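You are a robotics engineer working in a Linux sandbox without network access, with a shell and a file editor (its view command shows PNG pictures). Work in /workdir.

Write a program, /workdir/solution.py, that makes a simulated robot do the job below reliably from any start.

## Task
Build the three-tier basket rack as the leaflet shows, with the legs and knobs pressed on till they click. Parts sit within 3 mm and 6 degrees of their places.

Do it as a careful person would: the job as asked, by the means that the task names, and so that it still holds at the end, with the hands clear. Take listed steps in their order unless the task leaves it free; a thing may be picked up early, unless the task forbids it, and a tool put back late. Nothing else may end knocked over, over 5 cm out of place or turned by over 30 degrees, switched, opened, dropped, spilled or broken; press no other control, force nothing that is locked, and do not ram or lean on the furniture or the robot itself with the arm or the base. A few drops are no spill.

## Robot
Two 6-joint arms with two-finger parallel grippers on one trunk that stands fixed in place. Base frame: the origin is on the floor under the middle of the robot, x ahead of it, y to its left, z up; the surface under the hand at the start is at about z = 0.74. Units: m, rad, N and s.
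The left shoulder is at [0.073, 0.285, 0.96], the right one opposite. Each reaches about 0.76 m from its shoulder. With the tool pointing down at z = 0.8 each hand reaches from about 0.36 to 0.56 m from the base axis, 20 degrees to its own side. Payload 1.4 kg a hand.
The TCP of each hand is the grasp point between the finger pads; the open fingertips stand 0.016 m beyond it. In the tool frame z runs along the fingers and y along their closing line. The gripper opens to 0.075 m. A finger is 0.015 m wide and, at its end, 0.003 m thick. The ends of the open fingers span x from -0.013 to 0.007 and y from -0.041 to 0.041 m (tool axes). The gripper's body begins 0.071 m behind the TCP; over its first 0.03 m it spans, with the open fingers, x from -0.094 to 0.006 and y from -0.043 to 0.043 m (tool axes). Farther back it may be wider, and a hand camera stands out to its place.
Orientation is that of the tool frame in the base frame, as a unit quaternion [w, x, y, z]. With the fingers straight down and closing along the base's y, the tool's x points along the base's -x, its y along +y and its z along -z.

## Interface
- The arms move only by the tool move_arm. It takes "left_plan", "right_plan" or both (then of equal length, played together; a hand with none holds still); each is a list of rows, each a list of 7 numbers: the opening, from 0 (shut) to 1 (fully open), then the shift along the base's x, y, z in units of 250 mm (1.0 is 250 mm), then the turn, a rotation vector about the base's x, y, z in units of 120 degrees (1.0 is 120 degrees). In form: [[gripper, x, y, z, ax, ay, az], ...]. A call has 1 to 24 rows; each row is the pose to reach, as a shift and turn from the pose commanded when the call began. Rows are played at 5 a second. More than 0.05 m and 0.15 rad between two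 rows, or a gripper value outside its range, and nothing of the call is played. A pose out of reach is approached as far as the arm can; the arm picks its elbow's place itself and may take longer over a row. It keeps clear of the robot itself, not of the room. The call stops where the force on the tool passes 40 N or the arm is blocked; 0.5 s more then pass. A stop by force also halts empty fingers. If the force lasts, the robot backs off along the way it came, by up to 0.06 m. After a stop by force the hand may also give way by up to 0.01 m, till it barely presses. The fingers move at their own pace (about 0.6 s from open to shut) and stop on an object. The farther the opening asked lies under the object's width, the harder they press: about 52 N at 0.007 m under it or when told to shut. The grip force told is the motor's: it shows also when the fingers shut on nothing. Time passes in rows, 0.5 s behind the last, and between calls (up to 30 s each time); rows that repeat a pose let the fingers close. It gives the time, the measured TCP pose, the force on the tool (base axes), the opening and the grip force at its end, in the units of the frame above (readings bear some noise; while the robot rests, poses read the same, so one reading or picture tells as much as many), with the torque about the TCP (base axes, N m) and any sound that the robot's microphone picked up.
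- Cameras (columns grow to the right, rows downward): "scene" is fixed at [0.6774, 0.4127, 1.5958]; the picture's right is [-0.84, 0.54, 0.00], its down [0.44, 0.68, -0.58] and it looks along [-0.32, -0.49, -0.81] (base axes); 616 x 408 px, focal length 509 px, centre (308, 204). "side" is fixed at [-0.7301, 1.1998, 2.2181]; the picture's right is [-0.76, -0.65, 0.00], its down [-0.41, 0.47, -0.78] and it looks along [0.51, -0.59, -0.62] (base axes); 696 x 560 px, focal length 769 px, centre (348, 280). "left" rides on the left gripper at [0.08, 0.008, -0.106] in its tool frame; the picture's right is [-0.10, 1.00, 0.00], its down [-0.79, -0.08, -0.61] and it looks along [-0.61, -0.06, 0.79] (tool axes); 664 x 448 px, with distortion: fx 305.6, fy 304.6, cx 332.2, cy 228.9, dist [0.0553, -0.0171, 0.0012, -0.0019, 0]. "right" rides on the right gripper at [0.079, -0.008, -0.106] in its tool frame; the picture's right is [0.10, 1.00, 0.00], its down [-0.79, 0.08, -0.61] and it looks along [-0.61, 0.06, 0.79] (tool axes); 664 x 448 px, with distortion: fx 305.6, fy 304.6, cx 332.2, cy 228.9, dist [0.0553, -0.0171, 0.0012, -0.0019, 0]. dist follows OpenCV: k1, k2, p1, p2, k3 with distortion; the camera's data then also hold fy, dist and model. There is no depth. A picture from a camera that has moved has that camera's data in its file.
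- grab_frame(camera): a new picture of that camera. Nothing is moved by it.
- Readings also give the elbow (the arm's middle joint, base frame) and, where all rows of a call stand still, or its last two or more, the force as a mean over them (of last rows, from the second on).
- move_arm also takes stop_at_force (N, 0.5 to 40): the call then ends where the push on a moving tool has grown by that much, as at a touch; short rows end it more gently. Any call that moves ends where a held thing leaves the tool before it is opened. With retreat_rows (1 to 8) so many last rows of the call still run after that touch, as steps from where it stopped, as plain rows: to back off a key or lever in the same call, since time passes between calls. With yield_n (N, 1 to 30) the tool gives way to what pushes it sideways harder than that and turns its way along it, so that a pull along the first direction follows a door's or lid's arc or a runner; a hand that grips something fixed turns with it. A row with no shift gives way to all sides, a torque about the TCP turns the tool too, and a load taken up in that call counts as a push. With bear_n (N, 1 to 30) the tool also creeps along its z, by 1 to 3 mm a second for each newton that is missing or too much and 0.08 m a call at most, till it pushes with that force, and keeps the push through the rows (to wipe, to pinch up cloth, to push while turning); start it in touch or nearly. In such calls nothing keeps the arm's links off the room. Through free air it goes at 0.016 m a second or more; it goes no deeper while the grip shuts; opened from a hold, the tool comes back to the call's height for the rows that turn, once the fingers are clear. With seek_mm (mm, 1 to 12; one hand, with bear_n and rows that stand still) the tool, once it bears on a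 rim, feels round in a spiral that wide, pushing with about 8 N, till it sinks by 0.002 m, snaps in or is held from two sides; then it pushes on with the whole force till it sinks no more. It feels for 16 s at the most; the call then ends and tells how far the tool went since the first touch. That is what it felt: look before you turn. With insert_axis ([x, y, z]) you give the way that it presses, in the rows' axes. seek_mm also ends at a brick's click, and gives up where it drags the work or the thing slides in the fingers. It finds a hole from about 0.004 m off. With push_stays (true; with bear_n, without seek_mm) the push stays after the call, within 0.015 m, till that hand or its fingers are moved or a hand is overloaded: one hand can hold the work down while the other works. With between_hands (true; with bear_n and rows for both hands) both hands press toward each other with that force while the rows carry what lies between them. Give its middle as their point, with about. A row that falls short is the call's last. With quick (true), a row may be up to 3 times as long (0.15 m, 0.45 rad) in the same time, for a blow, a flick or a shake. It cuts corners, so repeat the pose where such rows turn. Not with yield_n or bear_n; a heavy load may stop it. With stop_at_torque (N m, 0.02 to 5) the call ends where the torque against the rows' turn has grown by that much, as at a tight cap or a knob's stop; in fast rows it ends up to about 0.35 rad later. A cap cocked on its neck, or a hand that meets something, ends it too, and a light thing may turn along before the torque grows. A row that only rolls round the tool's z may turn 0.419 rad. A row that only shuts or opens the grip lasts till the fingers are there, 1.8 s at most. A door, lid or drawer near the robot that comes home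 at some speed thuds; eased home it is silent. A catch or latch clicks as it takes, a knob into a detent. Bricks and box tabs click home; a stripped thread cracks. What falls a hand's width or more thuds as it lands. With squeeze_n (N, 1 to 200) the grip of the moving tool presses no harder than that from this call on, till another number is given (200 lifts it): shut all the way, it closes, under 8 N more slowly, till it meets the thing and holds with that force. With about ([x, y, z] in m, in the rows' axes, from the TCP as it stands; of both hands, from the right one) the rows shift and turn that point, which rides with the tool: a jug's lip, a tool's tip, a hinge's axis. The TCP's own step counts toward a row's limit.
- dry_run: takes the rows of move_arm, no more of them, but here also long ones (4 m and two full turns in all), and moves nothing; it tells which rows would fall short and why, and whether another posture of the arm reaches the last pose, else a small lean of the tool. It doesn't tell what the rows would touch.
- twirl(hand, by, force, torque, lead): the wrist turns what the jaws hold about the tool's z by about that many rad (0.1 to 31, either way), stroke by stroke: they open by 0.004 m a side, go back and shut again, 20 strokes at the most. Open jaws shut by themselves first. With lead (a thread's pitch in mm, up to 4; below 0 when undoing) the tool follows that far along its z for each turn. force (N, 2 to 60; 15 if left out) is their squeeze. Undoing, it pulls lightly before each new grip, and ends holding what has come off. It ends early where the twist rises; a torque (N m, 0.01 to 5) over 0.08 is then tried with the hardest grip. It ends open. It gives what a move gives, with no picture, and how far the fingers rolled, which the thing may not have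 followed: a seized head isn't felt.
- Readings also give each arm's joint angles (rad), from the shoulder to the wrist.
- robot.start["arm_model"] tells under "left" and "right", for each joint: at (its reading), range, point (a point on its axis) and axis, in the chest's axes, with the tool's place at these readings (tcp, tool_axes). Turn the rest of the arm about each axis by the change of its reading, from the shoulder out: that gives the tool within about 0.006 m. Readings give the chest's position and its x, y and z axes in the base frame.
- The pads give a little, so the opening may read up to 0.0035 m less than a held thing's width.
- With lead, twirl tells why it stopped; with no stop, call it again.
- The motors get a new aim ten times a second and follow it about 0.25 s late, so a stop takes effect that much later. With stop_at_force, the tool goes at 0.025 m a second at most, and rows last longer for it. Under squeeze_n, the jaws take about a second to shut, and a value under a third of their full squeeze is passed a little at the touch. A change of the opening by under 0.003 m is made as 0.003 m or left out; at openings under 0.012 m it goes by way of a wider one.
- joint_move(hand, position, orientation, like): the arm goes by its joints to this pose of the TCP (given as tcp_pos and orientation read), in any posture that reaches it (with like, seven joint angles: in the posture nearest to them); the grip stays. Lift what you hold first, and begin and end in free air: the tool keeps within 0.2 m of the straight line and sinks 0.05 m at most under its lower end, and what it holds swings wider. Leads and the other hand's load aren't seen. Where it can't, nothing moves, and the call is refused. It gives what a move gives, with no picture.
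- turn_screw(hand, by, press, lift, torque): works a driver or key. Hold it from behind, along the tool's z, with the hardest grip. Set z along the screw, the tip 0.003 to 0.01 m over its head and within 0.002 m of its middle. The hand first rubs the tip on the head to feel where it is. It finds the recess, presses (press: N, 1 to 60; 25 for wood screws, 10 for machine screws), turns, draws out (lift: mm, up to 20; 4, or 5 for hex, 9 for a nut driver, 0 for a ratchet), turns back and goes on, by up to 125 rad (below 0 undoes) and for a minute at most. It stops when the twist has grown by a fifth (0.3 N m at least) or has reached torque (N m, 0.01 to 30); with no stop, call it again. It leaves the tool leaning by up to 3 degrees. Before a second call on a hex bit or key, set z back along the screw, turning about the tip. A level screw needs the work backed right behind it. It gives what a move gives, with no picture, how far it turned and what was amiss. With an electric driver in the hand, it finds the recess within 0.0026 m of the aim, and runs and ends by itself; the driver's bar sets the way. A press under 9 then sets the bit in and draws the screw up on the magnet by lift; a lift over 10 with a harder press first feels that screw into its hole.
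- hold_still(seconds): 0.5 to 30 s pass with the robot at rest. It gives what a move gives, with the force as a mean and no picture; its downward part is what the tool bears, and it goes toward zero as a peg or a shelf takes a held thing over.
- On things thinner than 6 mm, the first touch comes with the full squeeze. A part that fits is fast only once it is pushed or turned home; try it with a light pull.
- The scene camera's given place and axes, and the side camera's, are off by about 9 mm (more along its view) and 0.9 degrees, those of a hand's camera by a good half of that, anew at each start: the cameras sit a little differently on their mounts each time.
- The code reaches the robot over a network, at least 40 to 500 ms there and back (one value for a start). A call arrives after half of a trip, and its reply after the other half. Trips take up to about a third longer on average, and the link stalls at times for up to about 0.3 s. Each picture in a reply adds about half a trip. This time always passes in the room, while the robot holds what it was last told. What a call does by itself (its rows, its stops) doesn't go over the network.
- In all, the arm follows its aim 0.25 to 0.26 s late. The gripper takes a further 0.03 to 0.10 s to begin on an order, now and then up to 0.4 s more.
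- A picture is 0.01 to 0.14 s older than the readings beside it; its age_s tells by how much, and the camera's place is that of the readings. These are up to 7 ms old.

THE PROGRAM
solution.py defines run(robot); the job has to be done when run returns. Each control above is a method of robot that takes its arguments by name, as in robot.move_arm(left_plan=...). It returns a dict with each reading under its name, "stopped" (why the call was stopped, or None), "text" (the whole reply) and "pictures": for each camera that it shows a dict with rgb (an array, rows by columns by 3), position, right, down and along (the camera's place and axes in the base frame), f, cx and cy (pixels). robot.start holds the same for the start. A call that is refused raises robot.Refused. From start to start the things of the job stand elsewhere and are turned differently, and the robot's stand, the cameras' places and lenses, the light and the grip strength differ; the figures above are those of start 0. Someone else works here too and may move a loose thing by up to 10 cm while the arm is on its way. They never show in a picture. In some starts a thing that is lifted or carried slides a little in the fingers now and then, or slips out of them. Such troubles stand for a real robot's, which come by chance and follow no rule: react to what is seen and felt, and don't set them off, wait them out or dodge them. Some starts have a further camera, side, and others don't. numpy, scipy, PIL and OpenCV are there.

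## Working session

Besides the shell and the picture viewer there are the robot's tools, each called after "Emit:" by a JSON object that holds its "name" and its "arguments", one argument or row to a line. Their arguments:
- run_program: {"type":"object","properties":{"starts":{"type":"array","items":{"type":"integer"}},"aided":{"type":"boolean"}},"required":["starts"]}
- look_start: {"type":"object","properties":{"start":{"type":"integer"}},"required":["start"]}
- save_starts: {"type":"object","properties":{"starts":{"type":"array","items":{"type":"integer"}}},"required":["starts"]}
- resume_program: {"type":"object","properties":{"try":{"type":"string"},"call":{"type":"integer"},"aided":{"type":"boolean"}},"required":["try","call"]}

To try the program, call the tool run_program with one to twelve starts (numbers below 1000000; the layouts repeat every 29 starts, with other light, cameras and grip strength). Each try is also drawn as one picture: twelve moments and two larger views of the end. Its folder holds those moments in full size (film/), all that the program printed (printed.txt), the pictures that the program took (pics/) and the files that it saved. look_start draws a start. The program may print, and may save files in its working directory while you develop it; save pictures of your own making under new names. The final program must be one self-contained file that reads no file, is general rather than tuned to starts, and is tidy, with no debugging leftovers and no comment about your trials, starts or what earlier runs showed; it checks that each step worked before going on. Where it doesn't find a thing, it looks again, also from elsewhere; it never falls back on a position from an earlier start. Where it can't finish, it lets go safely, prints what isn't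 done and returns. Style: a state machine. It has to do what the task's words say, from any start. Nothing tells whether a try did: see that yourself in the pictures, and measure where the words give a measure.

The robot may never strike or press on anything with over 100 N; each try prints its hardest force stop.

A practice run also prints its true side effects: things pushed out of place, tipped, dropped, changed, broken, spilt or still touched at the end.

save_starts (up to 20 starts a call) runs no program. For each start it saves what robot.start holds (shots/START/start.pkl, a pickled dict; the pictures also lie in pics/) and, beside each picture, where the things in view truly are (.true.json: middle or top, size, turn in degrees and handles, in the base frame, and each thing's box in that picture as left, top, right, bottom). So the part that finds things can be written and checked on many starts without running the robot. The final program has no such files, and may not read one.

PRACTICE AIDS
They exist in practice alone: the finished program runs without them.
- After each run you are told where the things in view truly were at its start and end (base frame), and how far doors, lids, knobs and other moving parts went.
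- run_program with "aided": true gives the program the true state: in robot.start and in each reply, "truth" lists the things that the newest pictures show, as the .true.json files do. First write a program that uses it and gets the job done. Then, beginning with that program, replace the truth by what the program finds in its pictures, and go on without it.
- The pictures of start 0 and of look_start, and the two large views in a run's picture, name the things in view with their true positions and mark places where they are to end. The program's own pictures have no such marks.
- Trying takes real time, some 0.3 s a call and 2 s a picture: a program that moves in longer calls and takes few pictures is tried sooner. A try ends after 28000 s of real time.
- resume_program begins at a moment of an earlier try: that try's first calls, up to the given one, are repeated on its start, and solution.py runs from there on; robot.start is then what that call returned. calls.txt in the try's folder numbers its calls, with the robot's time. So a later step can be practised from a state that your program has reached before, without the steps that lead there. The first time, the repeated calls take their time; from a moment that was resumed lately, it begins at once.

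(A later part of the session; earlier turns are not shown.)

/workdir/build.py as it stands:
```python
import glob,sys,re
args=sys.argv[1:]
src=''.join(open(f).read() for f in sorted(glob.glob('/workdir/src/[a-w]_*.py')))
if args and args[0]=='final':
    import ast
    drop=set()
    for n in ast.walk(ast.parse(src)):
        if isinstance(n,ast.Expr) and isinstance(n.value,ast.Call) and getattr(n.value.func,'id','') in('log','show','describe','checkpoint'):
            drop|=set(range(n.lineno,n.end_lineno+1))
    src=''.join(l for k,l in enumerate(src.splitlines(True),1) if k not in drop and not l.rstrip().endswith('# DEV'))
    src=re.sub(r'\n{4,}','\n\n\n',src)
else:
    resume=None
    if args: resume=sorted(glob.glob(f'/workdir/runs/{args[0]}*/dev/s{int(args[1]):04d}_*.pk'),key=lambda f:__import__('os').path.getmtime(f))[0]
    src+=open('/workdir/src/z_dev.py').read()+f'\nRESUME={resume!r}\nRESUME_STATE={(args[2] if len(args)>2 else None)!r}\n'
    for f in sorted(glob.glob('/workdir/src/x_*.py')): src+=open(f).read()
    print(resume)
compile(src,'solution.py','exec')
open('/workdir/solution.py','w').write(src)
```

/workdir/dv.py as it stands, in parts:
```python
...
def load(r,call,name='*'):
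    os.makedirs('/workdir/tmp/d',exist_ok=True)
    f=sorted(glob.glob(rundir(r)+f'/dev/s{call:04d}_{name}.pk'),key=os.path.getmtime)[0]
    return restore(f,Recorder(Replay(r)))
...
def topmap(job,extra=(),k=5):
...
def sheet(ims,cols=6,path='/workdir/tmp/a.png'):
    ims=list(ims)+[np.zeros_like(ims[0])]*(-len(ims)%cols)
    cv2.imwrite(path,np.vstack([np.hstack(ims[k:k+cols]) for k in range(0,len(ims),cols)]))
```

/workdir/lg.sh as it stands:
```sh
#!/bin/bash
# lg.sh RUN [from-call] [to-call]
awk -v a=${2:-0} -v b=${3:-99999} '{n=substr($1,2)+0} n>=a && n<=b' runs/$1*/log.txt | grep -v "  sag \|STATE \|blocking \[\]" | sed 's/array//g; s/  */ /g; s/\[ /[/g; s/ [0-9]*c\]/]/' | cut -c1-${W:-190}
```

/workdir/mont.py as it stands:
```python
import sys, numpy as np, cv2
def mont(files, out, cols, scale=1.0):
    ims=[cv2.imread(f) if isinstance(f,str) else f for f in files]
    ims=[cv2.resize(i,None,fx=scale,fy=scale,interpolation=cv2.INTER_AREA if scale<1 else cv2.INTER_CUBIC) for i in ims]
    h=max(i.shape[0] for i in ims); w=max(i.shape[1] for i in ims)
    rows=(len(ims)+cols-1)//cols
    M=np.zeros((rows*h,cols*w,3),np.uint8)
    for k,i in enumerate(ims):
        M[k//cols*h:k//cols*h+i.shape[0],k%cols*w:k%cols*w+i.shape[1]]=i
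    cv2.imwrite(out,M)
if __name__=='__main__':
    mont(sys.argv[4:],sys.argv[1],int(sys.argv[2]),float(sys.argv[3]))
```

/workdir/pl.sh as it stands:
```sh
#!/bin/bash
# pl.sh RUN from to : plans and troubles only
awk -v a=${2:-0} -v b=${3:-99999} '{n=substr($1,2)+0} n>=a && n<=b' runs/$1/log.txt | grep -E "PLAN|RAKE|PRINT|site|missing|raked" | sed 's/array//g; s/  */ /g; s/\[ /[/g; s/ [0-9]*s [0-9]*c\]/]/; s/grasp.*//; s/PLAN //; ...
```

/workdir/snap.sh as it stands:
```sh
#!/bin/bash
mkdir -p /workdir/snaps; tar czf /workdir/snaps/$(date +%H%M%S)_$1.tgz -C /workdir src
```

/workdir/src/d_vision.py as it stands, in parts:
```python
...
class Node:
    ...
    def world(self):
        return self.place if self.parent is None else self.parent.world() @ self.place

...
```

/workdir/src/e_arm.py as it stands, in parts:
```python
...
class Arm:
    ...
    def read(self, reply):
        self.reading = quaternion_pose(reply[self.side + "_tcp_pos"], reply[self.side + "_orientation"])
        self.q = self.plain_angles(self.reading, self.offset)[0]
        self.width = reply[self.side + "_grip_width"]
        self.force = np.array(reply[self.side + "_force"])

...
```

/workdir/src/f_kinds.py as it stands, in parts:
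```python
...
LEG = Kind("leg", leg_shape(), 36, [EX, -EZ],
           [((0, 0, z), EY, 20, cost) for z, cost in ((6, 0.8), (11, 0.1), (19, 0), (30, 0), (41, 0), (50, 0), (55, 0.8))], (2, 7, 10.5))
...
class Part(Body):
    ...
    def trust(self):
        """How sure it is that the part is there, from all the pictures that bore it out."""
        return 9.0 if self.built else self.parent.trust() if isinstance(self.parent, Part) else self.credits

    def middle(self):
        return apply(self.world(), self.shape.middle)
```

View /workdir/tmp/a.png

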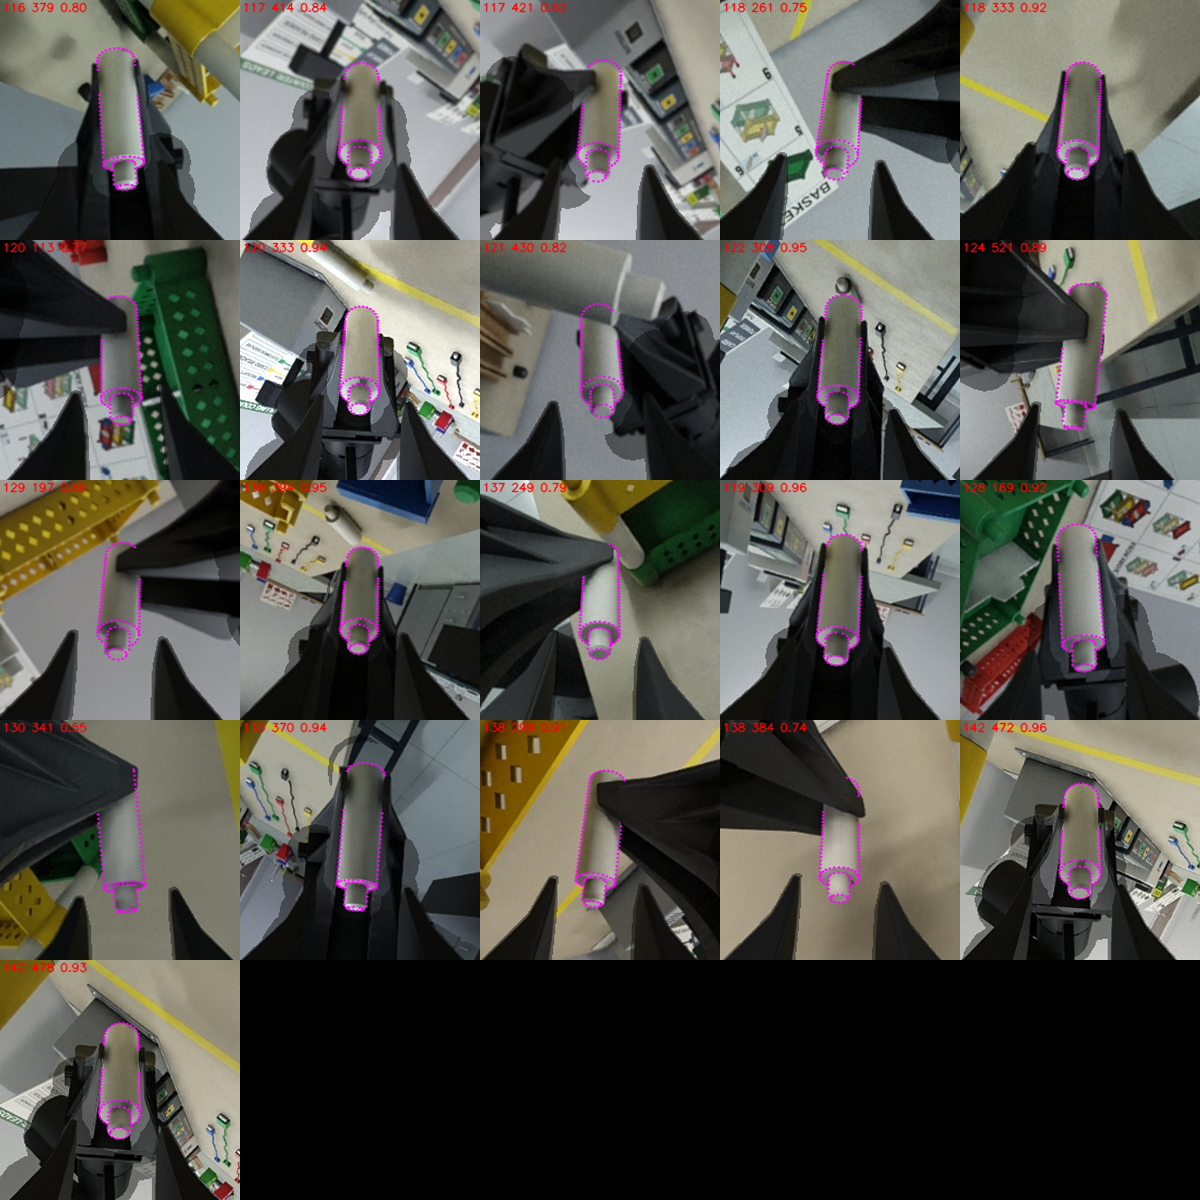

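```bash
cd /workdir; sleep 45; cat tmp/s1.txt; grep -c clearing tmp/sim_18_0.txt tmp/sim_9_0.txt tmp/sim_16_0.txt; grep clearing tmp/sim_18_0.txt | head -40 | cut -c1-80; pgrep -f sim.py
```

```text
18 0 site [ 0.46 -0.02] aside 7 rake 4 pass 3 maxput 1.3 cpu 79  []
9 0 site [ 0.44 -0.06] aside 8 rake 0 pass 4 maxput 1.2 cpu 47  []
tmp/sim_18_0.txt:0
tmp/sim_9_0.txt:0
tmp/sim_16_0.txt:0
14797
```

```bash
cd /workdir; sleep 20; cat tmp/s1.txt; pkill -f sim.py; python3 build.py; ./snap.sh before032; grep -n "^FORCE" solution.py; df -h /workdir | tail -1
```

```text
18 0 site [ 0.46 -0.02] aside 7 rake 4 pass 3 maxput 1.3 cpu 79  []
9 0 site [ 0.44 -0.06] aside 8 rake 0 pass 4 maxput 1.2 cpu 47  []
16 0 site [ 0.46 -0.06] aside 5 rake 0 pass 3 maxput 1.2 cpu 50  ['there is no room to grip the basket that way']
None
3283:FORCE_DRAGS = False
3306:FORCE_DIVIDER = False
/dev/vda        252G   19G   63G  24% /
```

Emit:
{"name": "run_program", "arguments": {
  "starts": [146,153,154,156,157,159,161,162,163,164,165,168]
}}

```text
start 146: the program ran to its end; ended at 1489 s after 637 calls; force stops 0; side effects: none; picture: runs/032_start146/film.png
truly, at the start (base frame, m): rack basket middle [0.507, -0.19, 0.767], turned -91.0 degrees; basket divider middle [0.368, -0.484, 0.771], turned -101.0 degrees; rack basket middle [0.638, 0.072, 0.767], turned 96.0 degrees; basket divider middle [0.403, -0.491, 0.771], turned -101.0 degrees; rack basket middle [0.682, -0.557, 0.767], turned -145.0 degrees; basket divider middle [0.439, -0.498, 0.771], turned -101.0 degrees; cutlery cup middle [0.545, -0.378, 0.762], turned -41.0 degrees; cutlery cup middle [0.632, -0.229, 0.762], turned 122.0 degrees; rack leg middle [0.468, 0.213, 0.75], turned -174.0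 degrees; rack leg middle [0.643, 0.234, 0.75], turned -107.0 degrees; rack leg middle [0.346, 0.088, 0.75], turned -129.0 degrees; rack leg middle [0.315, -0.049, 0.75], turned 97.0 degrees; rack leg middle [0.382, -0.106, 0.75], turned -166.0 degrees; rack leg middle [0.624, -0.088, 0.75], turned -116.0 degrees; rack leg middle [0.401, 0.017, 0.75], turned -13.0 degrees; rack leg middle [0.475, 0.111, 0.75], turned -29.0 degrees
truly, at the end (base frame, m): rack basket middle [0.442, -0.066, 0.767], turned -90.0 degrees; basket divider middle [0.443, -0.066, 0.769], turned 0.0 degrees; rack basket middle [0.442, -0.067, 0.869], turned 90.0 degrees; basket divider middle [0.442, -0.066, 0.871], turned 0.0 degrees; rack basket middle [0.442, -0.067, 0.971], turned -90.0 degrees; basket divider middle [0.442, -0.067, 0.973], turned 0.0 degrees; cutlery cup middle [0.442, -0.177, 0.966], turned 0.0 degrees; cutlery cup middle [0.44, 0.042, 0.966], turned -180.0 degrees; rack leg middle [0.382, -0.157, 0.92], turned 81.0 degrees; rack leg middle [0.382, -0.156, 0.818], turned -126.0 degrees; rack leg middle [0.502, 0.024, 0.818], turned 149.0 degrees; rack leg middle [0.502, -0.157, 0.92], turned -159.0 degrees; rack leg middle [0.382, 0.024, 0.818], turned -124.0 degrees; rack leg middle [0.502, 0.023, 0.92], turned -123.0 degrees; rack leg middle [0.502, -0.156, 0.818], turned -146.0 degrees; rack leg middle [0.382, 0.023, 0.92], turned 71.0 degrees
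there is no room to grip the leg that way
The rack is built.
calls 637 sim 1488.7 cpu 137 real 2807

start 153: the program ran to its end; ended at 1627 s after 708 calls; force stops 0; side effects: none; picture: runs/032_start153/film.png
truly, at the start (base frame, m): rack basket middle [0.519, -0.078, 0.767], turned 89.0 degrees; basket divider middle [0.391, -0.469, 0.771], turned -100.0 degrees; rack basket middle [0.636, 0.155, 0.767], turned -85.0 degrees; basket divider middle [0.426, -0.475, 0.771], turned -100.0 degrees; rack basket middle [0.731, -0.453, 0.767], turned 88.0 degrees; basket divider middle [0.462, -0.482, 0.771], turned -100.0 degrees; cutlery cup middle [0.679, -0.125, 0.762], turned -6.0 degrees; cutlery cup middle [0.389, -0.156, 0.762], turned -90.0 degrees; rack leg middle [0.435, 0.294, 0.75], turned -137.0 degrees; rack leg middle [0.473, 0.15, 0.75], turned 77.0 degrees; rack leg middle [0.366, -0.004, 0.75], turned -170.0 degrees; rack leg middle [0.467, -0.316, 0.75], turned -74.0 degrees; rack leg middle [0.695, 0.014, 0.75], turned -143.0 degrees; rack leg middle [0.367, 0.108, 0.75], turned 52.0 degrees; rack leg middle [0.408, -0.083, 0.75], turned -103.0 degrees; rack leg middle [0.495, 0.226, 0.75], turned 179.0 degrees
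truly, at the end (base frame, m): rack basket middle [0.454, -0.005, 0.767], turned 89.0 degrees; basket divider middle [0.455, -0.005, 0.769], turned -1.0 degrees; rack basket middle [0.454, -0.005, 0.869], turned -91.0 degrees; basket divider middle [0.454, -0.005, 0.871], turned -1.0 degrees; rack basket middle [0.454, -0.005, 0.971], turned -91.0 degrees; basket divider middle [0.454, -0.006, 0.973], turned -1.0 degrees; cutlery cup middle [0.451, -0.114, 0.966], turned -1.0 degrees; cutlery cup middle [0.455, 0.104, 0.966], turned 179.0 degrees; rack leg middle [0.516, 0.083, 0.92], turned -83.0 degrees; rack leg middle [0.512, -0.097, 0.818], turned 128.0 degrees; rack leg middle [0.392, -0.094, 0.818], turned 97.0 degrees; rack leg middle [0.392, -0.094, 0.92], turned -141.0 degrees; rack leg middle [0.396, 0.086, 0.818], turned 84.0 degrees; rack leg middle [0.516, 0.083, 0.818], turned 151.0 degrees; rack leg middle [0.512, -0.097, 0.92], turned -172.0 degrees; rack leg middle [0.396, 0.086, 0.92], turned 139.0 degrees
there is no room to rake the leg nearer
there is no room to grip the leg that way
The rack is built.
calls 708 sim 1626.9 cpu 201 real 2809

start 154: the program ran to its end; ended at 1485 s after 624 calls; force stops 0; side effects: none; picture: runs/032_start154/film.png
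truly, at the start (base frame, m): rack basket middle [0.606, -0.154, 0.767], turned -179.0 degrees; basket divider middle [0.347, -0.332, 0.771], turned -92.0 degrees; rack basket middle [0.576, 0.146, 0.767], turned -103.0 degrees; basket divider middle [0.383, -0.333, 0.771], turned -92.0 degrees; rack basket middle [0.613, -0.397, 0.767], turned 121.0 degrees; basket divider middle [0.419, -0.335, 0.771], turned -92.0 degrees; cutlery cup middle [0.416, 0.056, 0.762], turned -170.0 degrees; cutlery cup middle [0.337, -0.046, 0.762], turned -146.0 degrees; rack leg middle [0.342, 0.435, 0.75], turned -169.0 degrees; rack leg middle [0.418, 0.129, 0.75], turned 171.0 degrees; rack leg middle [0.343, 0.194, 0.75], turned 34.0 degrees; rack leg middle [0.297, -0.105, 0.75], turned 141.0 degrees; rack leg middle [0.411, 0.298, 0.75], turned -49.0 degrees; rack leg middle [0.322, 0.328, 0.75], turned 18.0 degrees; rack leg middle [0.649, -0.028, 0.75], turned 174.0 degrees; rack leg middle [0.427, -0.037, 0.75], turned -178.0 degrees
truly, at the end (base frame, m): rack basket middle [0.44, -0.062, 0.767], turned 90.0 degrees; basket divider middle [0.44, -0.062, 0.769], turned 0.0 degrees; rack basket middle [0.44, -0.062, 0.869], turned -90.0 degrees; basket divider middle [0.44, -0.062, 0.871], turned 0.0 degrees; rack basket middle [0.44, -0.063, 0.971], turned 90.0 degrees; basket divider middle [0.44, -0.063, 0.973], turned -180.0 degrees; cutlery cup middle [0.439, -0.172, 0.966], turned 0.0 degrees; cutlery cup middle [0.438, 0.047, 0.966], turned -180.0 degrees; rack leg middle [0.38, 0.028, 0.818], turned 139.0 degrees; rack leg middle [0.5, -0.152, 0.92], turned 111.0 degrees; rack leg middle [0.38, 0.028, 0.92], turned -38.0 degrees; rack leg middle [0.501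, -0.152, 0.818], turned 113.0 degrees; rack leg middle [0.38, -0.152, 0.92], turned -159.0 degrees; rack leg middle [0.5, 0.028, 0.818], turned 131.0 degrees; rack leg middle [0.5, 0.028, 0.92], turned -96.0 degrees; rack leg middle [0.381, -0.152, 0.818], turned 158.0 degrees
the basket can't be made out where it was
The rack is built.
calls 624 sim 1484.4 cpu 129 real 2762

start 156: the program ran to its end; ended at 1790 s after 741 calls; force stops 0; side effects: none; picture: runs/032_start156/film.png
truly, at the start (base frame, m): rack basket middle [0.664, -0.159, 0.767], turned 7.0 degrees; basket divider middle [0.432, -0.435, 0.771], turned -99.0 degrees; rack basket middle [0.665, 0.178, 0.767], turned -93.0 degrees; basket divider middle [0.468, -0.441, 0.771], turned -99.0 degrees; rack basket middle [0.66, -0.409, 0.767], turned -106.0 degrees; basket divider middle [0.503, -0.447, 0.771], turned -99.0 degrees; cutlery cup middle [0.445, -0.018, 0.762], turned 91.0 degrees; cutlery cup middle [0.515, 0.102, 0.762], turned -39.0 degrees; rack leg middle [0.383, 0.072, 0.75], turned -34.0 degrees; rack leg middle [0.418, 0.163, 0.75], turned 152.0 degrees; rack leg middle [0.536, -0.028, 0.75], turned -163.0 degrees; rack leg middle [0.47, -0.145, 0.75], turned -24.0 degrees; rack leg middle [0.695, 0.016, 0.75], turned 149.0 degrees; rack leg middle [0.375, 0.226, 0.75], turned -167.0 degrees; rack leg middle [0.521, 0.184, 0.75], turned 22.0 degrees; rack leg middle [0.505, -0.214, 0.75], turned 34.0 degrees
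truly, at the end (base frame, m): rack basket middle [0.407, -0.018, 0.767], turned 89.0 degrees; basket divider middle [0.408, -0.018, 0.769], turned 0.0 degrees; rack basket middle [0.408, -0.019, 0.869], turned -90.0 degrees; basket divider middle [0.408, -0.019, 0.871], turned 0.0 degrees; rack basket middle [0.408, -0.019, 0.971], turned -90.0 degrees; basket divider middle [0.408, -0.019, 0.973], turned 0.0 degrees; cutlery cup middle [0.407, -0.129, 0.966], turned 0.0 degrees; cutlery cup middle [0.408, 0.09, 0.966], turned 180.0 degrees; rack leg middle [0.467, -0.109, 0.92], turned -163.0 degrees; rack leg middle [0.347, -0.108, 0.818], turned 97.0 degrees; rack leg middle [0.468, 0.071, 0.818], turned -109.0 degrees; rack leg middle [0.467, -0.109, 0.818], turned -131.0 degrees; rack leg middle [0.348, 0.071, 0.92], turned -31.0 degrees; rack leg middle [0.347, -0.109, 0.92], turned 8.0 degrees; rack leg middle [0.468, 0.071, 0.92], turned 140.0 degrees; rack leg middle [0.348, 0.072, 0.818], turned -121.0 degrees
the leg has slid in the fingers
The rack is built.
calls 741 sim 1789.4 cpu 183 real 3027

start 157: the program ran to its end; ended at 1297 s after 546 calls; force stops 0; side effects: none; picture: runs/032_start157/film.png
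truly, at the start (base frame, m): rack basket middle [0.516, -0.242, 0.767], turned 3.0 degrees; basket divider middle [0.314, -0.46, 0.771], turned -90.0 degrees; rack basket middle [0.523, 0.096, 0.767], turned -101.0 degrees; basket divider middle [0.35, -0.46, 0.771], turned -90.0 degrees; rack basket middle [0.549, -0.47, 0.767], turned -3.0 degrees; basket divider middle [0.386, -0.46, 0.771], turned -90.0 degrees; cutlery cup middle [0.363, 0.038, 0.762], turned 112.0 degrees; cutlery cup middle [0.338, -0.197, 0.762], turned 162.0 degrees; rack leg middle [0.259, -0.107, 0.75], turned -109.0 degrees; rack leg middle [0.495, 0.306, 0.75], turned 73.0 degrees; rack leg middle [0.586, -0.089, 0.75], turned -126.0 degrees; rack leg middle [0.347, -0.097, 0.75], turned -42.0 degrees; rack leg middle [0.327, -0.035, 0.75], turned -164.0 degrees; rack leg middle [0.364, 0.286, 0.75], turned -136.0 degrees; rack leg middle [0.351, 0.187, 0.75], turned -150.0 degrees; rack leg middle [0.423, 0.266, 0.75], turned 86.0 degrees
truly, at the end (base frame, m): rack basket middle [0.461, -0.107, 0.767], turned 80.0 degrees; basket divider middle [0.461, -0.107, 0.769], turned -10.0 degrees; rack basket middle [0.461, -0.107, 0.869], turned -100.0 degrees; basket divider middle [0.461, -0.108, 0.871], turned -10.0 degrees; rack basket middle [0.461, -0.107, 0.971], turned 80.0 degrees; basket divider middle [0.461, -0.107, 0.973], turned -10.0 degrees; cutlery cup middle [0.442, -0.215, 0.966], turned -10.0 degrees; cutlery cup middle [0.479, 0.0, 0.966], turned 170.0 degrees; rack leg middle [0.504, -0.207, 0.92], turned 87.0 degrees; rack leg middle [0.386, -0.186, 0.818], turned 142.0 degrees; rack leg middle [0.504, -0.207, 0.818], turned -165.0 degrees; rack leg middle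 [0.417, -0.008, 0.92], turned -109.0 degrees; rack leg middle [0.386, -0.186, 0.92], turned 107.0 degrees; rack leg middle [0.418, -0.008, 0.818], turned 140.0 degrees; rack leg middle [0.535, -0.029, 0.92], turned 138.0 degrees; rack leg middle [0.536, -0.029, 0.818], turned 141.0 degrees
The rack is built.
calls 546 sim 1296.4 cpu 172 real 2438

start 159: the program ran to its end; ended at 1415 s after 575 calls; force stops 0; side effects: none; picture: runs/032_start159/film.png
truly, at the start (base frame, m): rack basket middle [0.56, -0.2, 0.767], turned -90.0 degrees; basket divider middle [0.409, -0.544, 0.771], turned -87.0 degrees; rack basket middle [0.619, 0.193, 0.767], turned -95.0 degrees; basket divider middle [0.445, -0.542, 0.771], turned -87.0 degrees; rack basket middle [0.706, -0.472, 0.767], turned -91.0 degrees; basket divider middle [0.481, -0.54, 0.771], turned -87.0 degrees; cutlery cup middle [0.619, -0.017, 0.762], turned -174.0 degrees; cutlery cup middle [0.4, -0.343, 0.762], turned 92.0 degrees; rack leg middle [0.427, 0.106, 0.75], turned 0.0 degrees; rack leg middle [0.421, -0.046, 0.75], turned 19.0 degrees; rack leg middle [0.374, 0.044, 0.75], turned 92.0 degrees; rack leg middle [0.523, 0.041, 0.75], turned 32.0 degrees; rack leg middle [0.421, -0.188, 0.75], turned 2.0 degrees; rack leg middle [0.497, 0.234, 0.75], turned -86.0 degrees; rack leg middle [0.441, 0.034, 0.75], turned 18.0 degrees; rack leg middle [0.708, -0.213, 0.75], turned 37.0 degrees
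truly, at the end (base frame, m): rack basket middle [0.426, -0.036, 0.767], turned -92.0 degrees; basket divider middle [0.426, -0.036, 0.769], turned -2.0 degrees; rack basket middle [0.425, -0.036, 0.869], turned -92.0 degrees; basket divider middle [0.425, -0.036, 0.871], turned -2.0 degrees; rack basket middle [0.425, -0.036, 0.971], turned -92.0 degrees; basket divider middle [0.424, -0.036, 0.973], turned -2.0 degrees; cutlery cup middle [0.429, 0.073, 0.966], turned 178.0 degrees; cutlery cup middle [0.421, -0.146, 0.966], turned -2.0 degrees; rack leg middle [0.363, -0.124, 0.818], turned -80.0 degrees; rack leg middle [0.488, 0.052, 0.818], turned 138.0 degrees; rack leg middle [0.482, -0.128, 0.92], turned -175.0 degrees; rack leg middle [0.369, 0.056, 0.818], turned 120.0 degrees; rack leg middle [0.362, -0.124, 0.92], turned -156.0 degrees; rack leg middle [0.488, 0.052, 0.92], turned 151.0 degrees; rack leg middle [0.483, -0.128, 0.818], turned -145.0 degrees; rack leg middle [0.368, 0.055, 0.92], turned -145.0 degrees
the leg can't be made out where it was
there is no room to grip the leg that way
The rack is built.
calls 575 sim 1415.0 cpu 153 real 2652

start 161: the program ran to its end; ended at 1722 s after 657 calls; force stops 7, the hardest at 40 N; side effects: none; picture: runs/032_start161/film.png
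truly, at the start (base frame, m): rack basket middle [0.506, -0.058, 0.767], turned -173.0 degrees; basket divider middle [0.38, -0.446, 0.771], turned -116.0 degrees; rack basket middle [0.679, 0.209, 0.767], turned 76.0 degrees; basket divider middle [0.413, -0.462, 0.771], turned -116.0 degrees; rack basket middle [0.598, -0.449, 0.767], turned -93.0 degrees; basket divider middle [0.445, -0.477, 0.771], turned -116.0 degrees; cutlery cup middle [0.436, -0.235, 0.762], turned 136.0 degrees; cutlery cup middle [0.675, -0.01, 0.762], turned -131.0 degrees; rack leg middle [0.332, -0.007, 0.75], turned -11.0 degrees; rack leg middle [0.355, 0.106, 0.75], turned -113.0 degrees; rack leg middle [0.462, 0.168, 0.75], turned -2.0 degrees; rack leg middle [0.469, 0.302, 0.75], turned -164.0 degrees; rack leg middle [0.488, 0.064, 0.75], turned 63.0 degrees; rack leg middle [0.378, 0.245, 0.75], turned 112.0 degrees; rack leg middle [0.351, 0.398, 0.75], turned 97.0 degrees; rack leg middle [0.566, 0.055, 0.75], turned -7.0 degrees
truly, at the end (base frame, m): rack basket middle [0.463, -0.019, 0.767], turned 88.0 degrees; basket divider middle [0.463, -0.02, 0.769], turned 179.0 degrees; rack basket middle [0.463, -0.02, 0.869], turned 88.0 degrees; basket divider middle [0.414, -0.462, 0.771], turned -116.0 degrees; rack basket middle [0.598, -0.449, 0.767], turned -93.0 degrees; basket divider middle [0.463, -0.02, 0.871], turned 178.0 degrees; cutlery cup middle [0.436, -0.235, 0.762], turned 136.0 degrees; cutlery cup middle [0.354, 0.185, 0.762], turned -157.0 degrees; rack leg middle [0.52, -0.111, 0.818], turned 111.0 degrees; rack leg middle [0.525, 0.069, 0.818], turned 145.0 degrees; rack leg middle [0.52, -0.111, 0.92], turned 18.0 degrees; rack leg middle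 [0.405, 0.072, 0.818], turned -39.0 degrees; rack leg middle [0.4, -0.108, 0.92], turned 104.0 degrees; rack leg middle [0.4, -0.108, 0.818], turned 125.0 degrees; rack leg middle [0.525, 0.069, 0.92], turned -52.0 degrees; rack leg middle [0.525, 0.233, 0.75], turned 8.0 degrees
the right arm was stopped: stopped in row 4 (right hand): the force on the tool passed its limit at 40 N (the readings are from after the stop); the commanded pose is now the measured one
there is no room to grip the cup that way
the cup can't be made out where it was
the right arm was stopped: stopped in row 1 (right hand): the force on the tool passed its limit at 40 N (the readings are from after the stop); the commanded pose is now the measured one
the fingers didn't get the cup
there is no room to grip the cup that way
there is no room to grip the leg that way
there is no way to bring a white leg to its place
there is no way to bring a white leg to its place
no white leg can be found
no white leg can be found
there is no way to bring a white leg to its place
there is no way to bring a white leg to its place
there is no way to bring a white leg to its place
no white leg can be found
there is no way to bring a white leg to its place
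there is no way to bring a white leg to its place
no white leg can be found
no white leg can be found
no white leg can be found
no white leg can be found
Not done: white leg, red basket, white divider, black knob, black knob, black knob, black knob, blue cup, blue cup
calls 657 sim 1722.3 cpu 226 real 2615

start 162: the program ran to its end; ended at 1351 s after 650 calls; force stops 0; side effects: none; picture: runs/032_start162/film.png
truly, at the start (base frame, m): rack basket middle [0.661, -0.063, 0.767], turned 92.0 degrees; basket divider middle [0.44, -0.342, 0.771], turned -103.0 degrees; rack basket middle [0.685, 0.174, 0.767], turned -178.0 degrees; basket divider middle [0.475, -0.35, 0.771], turned -103.0 degrees; rack basket middle [0.752, -0.393, 0.767], turned -129.0 degrees; basket divider middle [0.51, -0.359, 0.771], turned -103.0 degrees; cutlery cup middle [0.53, 0.155, 0.762], turned -58.0 degrees; cutlery cup middle [0.512, -0.217, 0.762], turned 173.0 degrees; rack leg middle [0.464, 0.421, 0.75], turned 114.0 degrees; rack leg middle [0.577, 0.308, 0.75], turned 27.0 degrees; rack leg middle [0.4, 0.177, 0.75], turned 75.0 degrees; rack leg middle [0.482, 0.28, 0.75], turned 135.0 degrees; rack leg middle [0.46, -0.035, 0.75], turned 159.0 degrees; rack leg middle [0.441, 0.353, 0.75], turned -178.0 degrees; rack leg middle [0.656, 0.357, 0.75], turned -91.0 degrees; rack leg middle [0.482, -0.127, 0.75], turned -52.0 degrees
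truly, at the end (base frame, m): rack basket middle [0.467, -0.031, 0.767], turned 91.0 degrees; basket divider middle [0.468, -0.031, 0.769], turned -179.0 degrees; rack basket middle [0.467, -0.032, 0.869], turned 91.0 degrees; basket divider middle [0.467, -0.031, 0.871], turned -179.0 degrees; rack basket middle [0.467, -0.032, 0.971], turned -89.0 degrees; basket divider middle [0.468, -0.031, 0.973], turned -179.0 degrees; cutlery cup middle [0.467, 0.078, 0.966], turned -179.0 degrees; cutlery cup middle [0.466, -0.141, 0.966], turned 1.0 degrees; rack leg middle [0.526, 0.06, 0.818], turned 149.0 degrees; rack leg middle [0.529, -0.12, 0.818], turned 130.0 degrees; rack leg middle [0.408, -0.122, 0.92], turned 153.0 degrees; rack leg middle [0.528, -0.121, 0.92], turned 112.0 degrees; rack leg middle [0.406, 0.058, 0.818], turned 145.0 degrees; rack leg middle [0.409, -0.122, 0.818], turned 149.0 degrees; rack leg middle [0.406, 0.058, 0.92], turned 114.0 degrees; rack leg middle [0.526, 0.059, 0.92], turned 72.0 degrees
the leg in the fingers can't be made out
The rack is built.
calls 650 sim 1351.0 cpu 124 real 2622

start 163: the program ran to its end; ended at 1611 s after 657 calls; force stops 0; side effects: none; picture: runs/032_start163/film.png
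truly, at the start (base frame, m): rack basket middle [0.51, -0.1, 0.767], turned -90.0 degrees; basket divider middle [0.35, -0.392, 0.771], turned -104.0 degrees; rack basket middle [0.627, 0.252, 0.767], turned -64.0 degrees; basket divider middle [0.385, -0.401, 0.771], turned -104.0 degrees; rack basket middle [0.596, -0.426, 0.767], turned -103.0 degrees; basket divider middle [0.42, -0.409, 0.771], turned -104.0 degrees; cutlery cup middle [0.398, -0.008, 0.762], turned 81.0 degrees; cutlery cup middle [0.393, -0.205, 0.762], turned -88.0 degrees; rack leg middle [0.337, -0.033, 0.75], turned -97.0 degrees; rack leg middle [0.368, 0.266, 0.75], turned -30.0 degrees; rack leg middle [0.451, 0.096, 0.75], turned 175.0 degrees; rack leg middle [0.554, 0.04, 0.75], turned 7.0 degrees; rack leg middle [0.373, 0.17, 0.75], turned -138.0 degrees; rack leg middle [0.677, 0.043, 0.75], turned 173.0 degrees; rack leg middle [0.657, -0.101, 0.75], turned -17.0 degrees; rack leg middle [0.677, -0.029, 0.75], turned -23.0 degrees
truly, at the end (base frame, m): rack basket middle [0.471, -0.034, 0.767], turned -89.0 degrees; basket divider middle [0.471, -0.034, 0.769], turned 0.0 degrees; rack basket middle [0.47, -0.034, 0.869], turned -89.0 degrees; basket divider middle [0.471, -0.034, 0.871], turned 0.0 degrees; rack basket middle [0.47, -0.034, 0.971], turned -90.0 degrees; basket divider middle [0.47, -0.034, 0.973], turned 1.0 degrees; cutlery cup middle [0.468, 0.075, 0.966], turned -180.0 degrees; cutlery cup middle [0.471, -0.143, 0.966], turned 0.0 degrees; rack leg middle [0.531, -0.123, 0.92], turned 22.0 degrees; rack leg middle [0.53, 0.057, 0.818], turned 146.0 degrees; rack leg middle [0.41, 0.056, 0.818], turned -151.0 degrees; rack leg middle [0.411, -0.125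, 0.92], turned -45.0 degrees; rack leg middle [0.531, -0.123, 0.818], turned 128.0 degrees; rack leg middle [0.411, -0.124, 0.818], turned 119.0 degrees; rack leg middle [0.409, 0.055, 0.92], turned -117.0 degrees; rack leg middle [0.529, 0.057, 0.92], turned 116.0 degrees
there is no room to grip the leg that way
the leg has slid in the fingers
the leg can't be made out where it was
The rack is built.
calls 657 sim 1610.5 cpu 197 real 2831

start 164: the program ran to its end; ended at 1375 s after 590 calls; force stops 0; side effects: none; picture: runs/032_start164/film.png
truly, at the start (base frame, m): rack basket middle [0.423, 0.06, 0.767], turned 92.0 degrees; basket divider middle [0.358, -0.289, 0.771], turned -95.0 degrees; rack basket middle [0.601, 0.344, 0.767], turned 2.0 degrees; basket divider middle [0.394, -0.292, 0.771], turned -95.0 degrees; rack basket middle [0.598, -0.237, 0.767], turned 99.0 degrees; basket divider middle [0.43, -0.295, 0.771], turned -95.0 degrees; cutlery cup middle [0.276, -0.1, 0.762], turned -136.0 degrees; cutlery cup middle [0.583, -0.049, 0.762], turned -158.0 degrees; rack leg middle [0.438, 0.192, 0.75], turned 34.0 degrees; rack leg middle [0.583, 0.174, 0.75], turned 70.0 degrees; rack leg middle [0.365, 0.425, 0.75], turned -4.0 degrees; rack leg middle [0.349, -0.088, 0.75], turned 143.0 degrees; rack leg middle [0.388, 0.362, 0.75], turned 1.0 degrees; rack leg middle [0.487, 0.207, 0.75], turned 170.0 degrees; rack leg middle [0.603, 0.012, 0.75], turned 6.0 degrees; rack leg middle [0.545, 0.077, 0.75], turned -112.0 degrees
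truly, at the end (base frame, m): rack basket middle [0.427, 0.018, 0.767], turned 91.0 degrees; basket divider middle [0.427, 0.017, 0.769], turned -179.0 degrees; rack basket middle [0.427, 0.018, 0.869], turned -89.0 degrees; basket divider middle [0.427, 0.017, 0.973], turned -179.0 degrees; rack basket middle [0.427, 0.017, 0.971], turned 91.0 degrees; basket divider middle [0.427, 0.018, 0.871], turned -179.0 degrees; cutlery cup middle [0.426, 0.127, 0.966], turned -179.0 degrees; cutlery cup middle [0.427, -0.092, 0.966], turned 1.0 degrees; rack leg middle [0.366, 0.107, 0.92], turned -127.0 degrees; rack leg middle [0.368, -0.073, 0.92], turned 142.0 degrees; rack leg middle [0.368, -0.073, 0.818], turned 112.0 degrees; rack leg middle [0.366, 0.107, 0.818], turned 118.0 degrees; rack leg middle [0.486, 0.108, 0.92], turned 162.0 degrees; rack leg middle [0.488, -0.072, 0.92], turned -53.0 degrees; rack leg middle [0.486, 0.108, 0.818], turned -153.0 degrees; rack leg middle [0.488, -0.072, 0.818], turned 111.0 degrees
there is no room to grip the leg that way
there is no room to grip the leg that way
there is no room to grip the leg that way
there is no room to grip the leg that way
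there is no room to grip the leg that way
The rack is built.
calls 590 sim 1374.9 cpu 156 real 2515

start 165: the program ran to its end; ended at 1587 s after 711 calls; force stops 0; side effects: none; picture: runs/032_start165/film.png
truly, at the start (base frame, m): rack basket middle [0.51, 0.0, 0.767], turned -90.0 degrees; basket divider middle [0.391, -0.25, 0.771], turned -113.0 degrees; rack basket middle [0.601, 0.239, 0.767], turned -74.0 degrees; basket divider middle [0.424, -0.264, 0.771], turned -113.0 degrees; rack basket middle [0.634, -0.287, 0.767], turned 92.0 degrees; basket divider middle [0.457, -0.278, 0.771], turned -113.0 degrees; cutlery cup middle [0.367, -0.001, 0.762], turned 15.0 degrees; cutlery cup middle [0.393, 0.153, 0.762], turned 32.0 degrees; rack leg middle [0.328, 0.304, 0.75], turned 164.0 degrees; rack leg middle [0.382, 0.495, 0.75], turned -125.0 degrees; rack leg middle [0.477, 0.437, 0.75], turned -61.0 degrees; rack leg middle [0.354, 0.241, 0.75], turned -19.0 degrees; rack leg middle [0.462, 0.175, 0.75], turned 82.0 degrees; rack leg middle [0.683, 0.06, 0.75], turned 57.0 degrees; rack leg middle [0.652, -0.022, 0.75], turned -130.0 degrees; rack leg middle [0.373, 0.379, 0.75], turned -47.0 degrees
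truly, at the end (base frame, m): rack basket middle [0.424, 0.002, 0.767], turned -90.0 degrees; basket divider middle [0.425, 0.002, 0.769], turned -180.0 degrees; rack basket middle [0.424, 0.002, 0.869], turned -90.0 degrees; basket divider middle [0.424, 0.002, 0.871], turned -180.0 degrees; rack basket middle [0.425, 0.002, 0.971], turned 90.0 degrees; basket divider middle [0.424, 0.002, 0.973], turned -180.0 degrees; cutlery cup middle [0.425, -0.107, 0.966], turned 0.0 degrees; cutlery cup middle [0.425, 0.112, 0.966], turned -180.0 degrees; rack leg middle [0.365, -0.088, 0.818], turned 120.0 degrees; rack leg middle [0.364, 0.092, 0.818], turned 141.0 degrees; rack leg middle [0.364, -0.088, 0.92], turned 130.0 degrees; rack leg middle [0.484, 0.092, 0.92], turned 149.0 degrees; rack leg middle [0.484, -0.088, 0.92], turned 141.0 degrees; rack leg middle [0.485, -0.087, 0.818], turned 174.0 degrees; rack leg middle [0.364, 0.092, 0.92], turned -131.0 degrees; rack leg middle [0.484, 0.093, 0.818], turned 119.0 degrees
there is no room to grip the knob that way
the leg has slid in the fingers
there is no room to rake the leg nearer
the leg has slid in the fingers
the leg in the fingers can't be made out
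the leg has slid in the fingers
there is no room to grip the leg that way
The rack is built.
calls 711 sim 1587.4 cpu 183 real 2800

start 168: the program ran to its end; ended at 1839 s after 826 calls; force stops 0; side effects: none; picture: runs/032_start168/film.png
truly, at the start (base frame, m): rack basket middle [0.559, -0.059, 0.767], turned 178.0 degrees; basket divider middle [0.414, -0.41, 0.771], turned -90.0 degrees; rack basket middle [0.576, 0.244, 0.767], turned 174.0 degrees; basket divider middle [0.45, -0.41, 0.771], turned -90.0 degrees; rack basket middle [0.617, -0.369, 0.767], turned 107.0 degrees; basket divider middle [0.486, -0.41, 0.771], turned -90.0 degrees; cutlery cup middle [0.413, 0.167, 0.762], turned 150.0 degrees; cutlery cup middle [0.392, -0.015, 0.762], turned 106.0 degrees; rack leg middle [0.348, 0.109, 0.75], turned 91.0 degrees; rack leg middle [0.719, 0.084, 0.75], turned 165.0 degrees; rack leg middle [0.624, 0.073, 0.75], turned -127.0 degrees; rack leg middle [0.42, 0.334, 0.75], turned 56.0 degrees; rack leg middle [0.539, 0.071, 0.75], turned 2.0 degrees; rack leg middle [0.742, -0.064, 0.75], turned -101.0 degrees; rack leg middle [0.562, -0.164, 0.75], turned -79.0 degrees; rack leg middle [0.438, 0.071, 0.75], turned -20.0 degrees
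truly, at the end (base frame, m): rack basket middle [0.423, -0.068, 0.767], turned 90.0 degrees; basket divider middle [0.423, -0.068, 0.769], turned 0.0 degrees; rack basket middle [0.423, -0.068, 0.869], turned 90.0 degrees; basket divider middle [0.424, -0.068, 0.871], turned 0.0 degrees; rack basket middle [0.423, -0.068, 0.971], turned -89.0 degrees; basket divider middle [0.423, -0.068, 0.973], turned 1.0 degrees; cutlery cup middle [0.422, 0.041, 0.966], turned -179.0 degrees; cutlery cup middle [0.426, -0.177, 0.966], turned 1.0 degrees; rack leg middle [0.362, 0.021, 0.92], turned -111.0 degrees; rack leg middle [0.364, -0.159, 0.818], turned 165.0 degrees; rack leg middle [0.484, -0.158, 0.92], turned 77.0 degrees; rack leg middle [0.482, 0.022, 0.92], turned 39.0 degrees; rack leg middle [0.364, -0.159, 0.92], turned 100.0 degrees; rack leg middle [0.484, -0.158, 0.818], turned 30.0 degrees; rack leg middle [0.363, 0.021, 0.818], turned -128.0 degrees; rack leg middle [0.483, 0.022, 0.818], turned 128.0 degrees
there is no room to rake the leg nearer
The rack is built.
calls 826 sim 1839.0 cpu 261 real 3094
```

```bash
cd /workdir; ./pl.sh 032_start161 | cut -c1-190
```

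```text
[30] site [0.46 -0.08] 90.0
[30] leg l c0.8 at[540 50 759] tilt18 -> spot l c1.3 at[513 218 759] tilt18 
[45] RAKE cup [660 -20] r c4.5 at[696 -3 772] tilt50 roll70 pull35 beyond51
[52] raked [3.72 1.29 5.57 0.47 -0.68 -0.08] [11.1 4.4 -3.1]
[54] RAKE cup [665 -12] r c4.7 at[694 1 772] tilt47 roll-64 pull35 beyond42
[59] PRINT the right arm was stopped: 
   searches x1
[64] site [0.46 -0.02] 90.0
[64] leg l c0.7 at[479 68 760] tilt0 -> spot l c0.6 at[445 369 760] tilt0 
[78] site [0.46 -0.02] 90.0
[78] green basket r c0.5 at[398 -79 772] tilt18 -> spot r c0.6 at[457 77 772] tilt18 
[94] blue cup r c1.3 at[650 -30 771] tilt45 -> spot r c1.3 at[407 -328 771] tilt45 
[97] PRINT there is no room to grip the cup that way
[97] RAKE cup [678 -14] r c3.9 at[716 4 771] tilt50 roll100 pull60 beyond53
[103] raked [2.91 1.42 10.54 0.77 -1.21 -0.22] [7.1 2.6 -1.7]
[105] RAKE cup [675 -16] r c3.9 at[714 2 771] tilt50 roll100 pull60 beyond54
[110] raked [9.12 3.36 24.78 1.72 -3.87 0.04] [4.4 2 -1.7]
[112] RAKE cup [669 -19] r c3.8 at[710 -1 772] tilt47 roll100 pull60 beyond55
[114] PRINT the cup can't be made out where it was
   searches x1
[118] RAKE cup [671 -16] r c4.3 at[712 2 772] tilt47 roll-94 pull60 beyond55
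[123] PRINT the right arm was stopped: 
   searches x2
[134] RAKE cup [669 -19] l c4.6 at[695 -32 771] tilt53 roll95 pull35 beyond41
[142] raked [15.58 -2.28 19.16 -1.87 -4.63 -0.36] [6.5 -3.7 0 ]
[144] blue cup r c1.6 at[607 -14 772] tilt36 -> spot r c1.2 at[316 -306 772] tilt36 
[153] PRINT the fingers didn't get the cup
[153] blue cup r c1.8 at[633 24 771] tilt45 -> spot r c1.8 at[346 -317 771] tilt45 
[155] PRINT there is no room to grip the cup that way
[155] RAKE cup [622 11] l c4.2 at[651 -4 773] tilt35 roll-99 pull35 beyond41
[165] raked [8.74 -3.91 14.25 -1.06 -2.43 0.13] [7.2 -3.8 -0.1]
[167] blue cup l c1.1 at[581 27 771] tilt27 -> spot l c0.9 at[490 386 771] tilt27 
[188] divider r c0.4 at[360 -454 784] tilt9 -> SEAT r c0.3 at[455 -15 782] tilt9 
[214] leg l c0.9 at[334 85 760] tilt27 -> SEAT l c1.2 at[509 77 834] tilt63 
[237] leg l c0.7 at[289 -5 760] tilt0 -> P -> SEAT r c0.2 at[514 -112 832] tilt18 
[265] leg l c1.1 at[359 258 760] tilt27 -> SEAT l c1.2 at[387 -102 834] tilt63 
[286] leg l c0.6 at[469 300 760] tilt0 -> P -> SEAT r c0.2 at[393 66 832] tilt18 
[314] yellow basket l c0.8 at[686 291 770] tilt45 -> SEAT l c0.8 at[451 71 871] tilt45 
[337] divider r c0.5 at[423 -487 784] tilt18 -> SEAT r c0.3 at[449 -23 883] tilt18 
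[366] leg l c0.6 at[427 164 760] tilt9 -> P -> SEAT r c0.3 at[506 -114 934] tilt18 
[397] leg l c0.7 at[341 379 760] tilt0 -> P -> SEAT r c0.5 at[512 64 924] tilt36 
[427] leg l c0.7 at[426 403 760] tilt2 -> P -> SEAT r c0.2 at[385 -112 934] tilt18 
[455] leg l c1.9 at[514 199 760] tilt10 -> spot l c1.5 at[416 193 760] tilt0 
[458] PRINT there is no room to grip the leg that way
[458] blue cup l c0.2 at[500 389 767] tilt9 -> spot l c0.2 at[336 187 767] tilt9 
[472] PRINT there is no way to bring a leg to its place
[472] PRINT there is no way to bring a leg to its place
   searches x8
[492] PRINT no leg can be found
   searches x8
[514] PRINT no leg can be found
   searches x3
[522] PRINT there is no way to bring a leg to its place
   searches x1
[524] PRINT there is no way to bring a leg to its place
   searches x3
[530] PRINT there is no way to bring a leg to its place
   searches x8
[552] PRINT no leg can be found
   searches x3
[560] PRINT there is no way to bring a leg to its place
   searches x3
[566] PRINT there is no way to bring a leg to its place
   searches x8
[588] PRINT no leg can be found
   searches x8
[610] PRINT no leg can be found
   searches x8
[634] PRINT no leg can be found
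   searches x8
[656] PRINT no leg can be found
[657] PRINT Not done: leg, red basket, white divider, black knob, black knob, black knob, black knob, blue cup, blue cup
```

```bash
cd /workdir; W=190 ./lg.sh 032_start161 28 45 | grep -v "sag\|STATE"; W=190 ./lg.sh 032_start161 450 475 | grep -v "sag\|STATE"; cat > t43.py <<'E'
exec(open('dv.py').read())
r='032_start161'
ims=[]
for c in (45,188,366,455,458,472,522,560):
    job,st=load(r,c,'decide')
    print(c,[( (p.middle()[:2]*1e3).round(),round(p.trust(),2),round(math.degrees(math.atan2(p.world()[1,2],p.world()[0,2])))) for p in job.world.parts if p.kind is LEG and not p.built], job.foreman.site.place[:2,3])
    if c in (45,188,455,472): ims.append(topmap(job,k=4))
sheet(ims,2)
E
python3 t43.py
```

```text
[30 69s] site [0.46 -0.08] 90.0
[30 69s] aside leg 6.335832320366627
[30 69s] PLAN white leg l c0.8 at[540. 50. 759.] tilt18 -> spot l c1.3 at[513. 218. 759.] tilt18 grasp [-10. 0. 24.] [0.95 0. 0.31]
[34 97s] focus leg shown 1.00 score 0.79 edges 0.95 [0.21 -1.18 0. -0. -0. -0.12] [-0. -0. -0.36 0. 0.12 -0. ]
[34 97s] restance [0.21 -1.23 0. 0. -0. -0.12]
[35 102s] at grasp [0.48 -0.88 0.27 -0.13 -0.34 -0.11]
[36 103s] closed 18.5 20.0
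[40 112s] held leg shown 0.62 score 0.54 edges 0.72 [-0.26 -0.26 -1.16 -0.03 -0.02 -0.5 ]
[40 112s] turned shown 0.62 score 0.48 edges 0.55
[42 116s] laid [0.68 -1.12 0.32 -0.14 -0.02 0.11]
[45 119s] focus leg shown 1.00 score 0.86 edges 0.86 [-2.34 -1.34 0. 0. 0. -0.07] [-0. 0. -0.72 -0.16 0.06 0. ]
[45 119s] aside basket inf
[45 119s] PLAN RAKE cup [660. -20.] r c4.5 at[696. -3. 772.] tilt50 roll70 pull35 beyond51
[450 1120s] down 0.0 [1.61 0.31 9.16 0. -0.33 -0. ] [1.3 1.7 8.8]
[451 1123s] nudged [-0.63 -0.3 1.52 -0.19 -0.02 -0. ] [2.1 1.4 3.3]
[452 1123s] rack shown 0.62 score 0.91 edges 0.87 [([-0.58, -0.35, -0. , -0. , -0. , -0.03]), ([0.14, 0.09, 0.56, 0.05, 0.02, -0. ]), ([-0.01, 0.02, -0.06, -0.06, 0.01, -0. ])]
[452 1123s] seen [0.24 0.14 2.08 -0.09 0.08 -0. ]
[453 1126s] TEXT heard: snap
[453 1126s] pressed 19 1 [-0.44 0.73 1.07 -0.16 0.3 -0. ]
[455 1129s] aside leg 7.035781293172357
[455 1129s] PLAN white leg l c1.9 at[514. 199. 760.] tilt10 -> spot l c1.5 at[416. 193. 760.] tilt0 grasp [10. 0. 8.] [-1. 0. -0.]
[458 1141s] focus leg shown 0.42 score 0.98 edges 0.93 [0.07 -1.41 -0. 0. 0. 0.29] [0. -0. 0.82 -0.05 -0.02 -0. ]
[458 1141s] PRINT there is no room to grip the leg that way
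[458 1141s] aside cup 4.0245276868162
[458 1141s] PLAN blue cup l c0.2 at[500. 389. 767.] tilt9 -> spot l c0.2 at[336. 187. 767.] tilt9 grasp [0. -5. 27.] [0. 0.16 -0.99]
[461 1150s] focus cup shown 1.00 score 0.98 edges 0.97 [-0.1 0.95 0. 0. -0. 0.09] [0. -0. -0.21 -0.18 0.15 -0. ]
[461 1150s] restance [-0.1 0.94 0. -0. 0. 0.09]
[462 1153s] at grasp [0.58 -1.79 2.97 0.05 -0.09 -0.11]
[463 1154s] homed [0.5 -0.32 2.66 -0.07 -0.12 -0.12]
[464 1156s] closed 57.3 58.0
[467 1163s] held cup shown 0.64 score 0.95 edges 0.93 [0.66 -0.13 0.33 -0.33 0.07 0.26]
[469 1167s] laid [-0.31 1.27 -0.23 0.14 -0.32 0.16]
[472 1170s] focus cup shown 1.00 score 1.00 edges 1.00 [0.32 0.12 -0. -0. -0. 0.21] [-0. -0. 0.75 0.19 0.07 -0. ]
[472 1170s] PRINT there is no way to bring a white leg to its place
[472 1170s] PRINT there is no way to bring a white leg to its place
[472 1170s] missing [('leg', 'white')]
[474 1179s] missing [('leg', 'white')]
45 [(array([474.,  57.]), np.float64(1.57), 62), (array([340., 103.]), np.float64(0.8), -113), (array([316., -10.]), np.float64(0.97), -11), (array([455., 297.]), np.float64(0.91), -165), (array([363., 241.]), np.float64(0.83), 111), (array([447., 163.]), np.float64(1.03), -2), (array([335., 397.]), np.float64(0.76), 97), (array([510., 227.]), np.float64(1.14), 98)] [ 0.46 -0.08]
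188 [(array([341., 101.]), np.float64(1.3), -113), (array([316., -10.]), np.float64(1.27), -11), (array([457., 297.]), np.float64(1.79), -164), (array([366., 243.]), np.float64(1.35), 111), (array([441., 167.]), np.float64(1.51), 178), (array([340., 395.]), np.float64(0.99), 97), (array([510., 227.]), np.float64(1.52), 98), (array([444., 383.]), np.float64(2.25), -54), (array([511., 228.]), np.float64(0.21), 96)] [ 0.46 -0.01]
366 [(array([448., 164.]), np.float64(1.99), -2), (array([340., 395.]), np.float64(0.99), 97), (array([510., 226.]), np.float64(1.65), -87), (array([444., 382.]), np.float64(2.73), -54), (array([513., 228.]), np.float64(0.21), 97)] [ 0.45 -0.02]
455 [(array([511., 230.]), np.float64(1.65), -73), (array([513., 228.]), np.float64(0.21), 97)] [ 0.45 -0.03]
458 [(array([515., 215.]), np.float64(1.65), -82), (array([513., 226.]), np.float64(0.21), 97)] [ 0.45 -0.03]
472 [(array([508., 216.]), 0.0, -83), (array([513., 226.]), 0.0, 97)] [ 0.45 -0.03]
522 [(array([513., 227.]), 0.0, 97), (array([511., 215.]), np.float64(0.15), -86)] [ 0.45 -0.03]
560 [(array([512., 227.]), 0.0, 98), (array([506., 225.]), 0.0, -81)] [ 0.45 -0.03]
```

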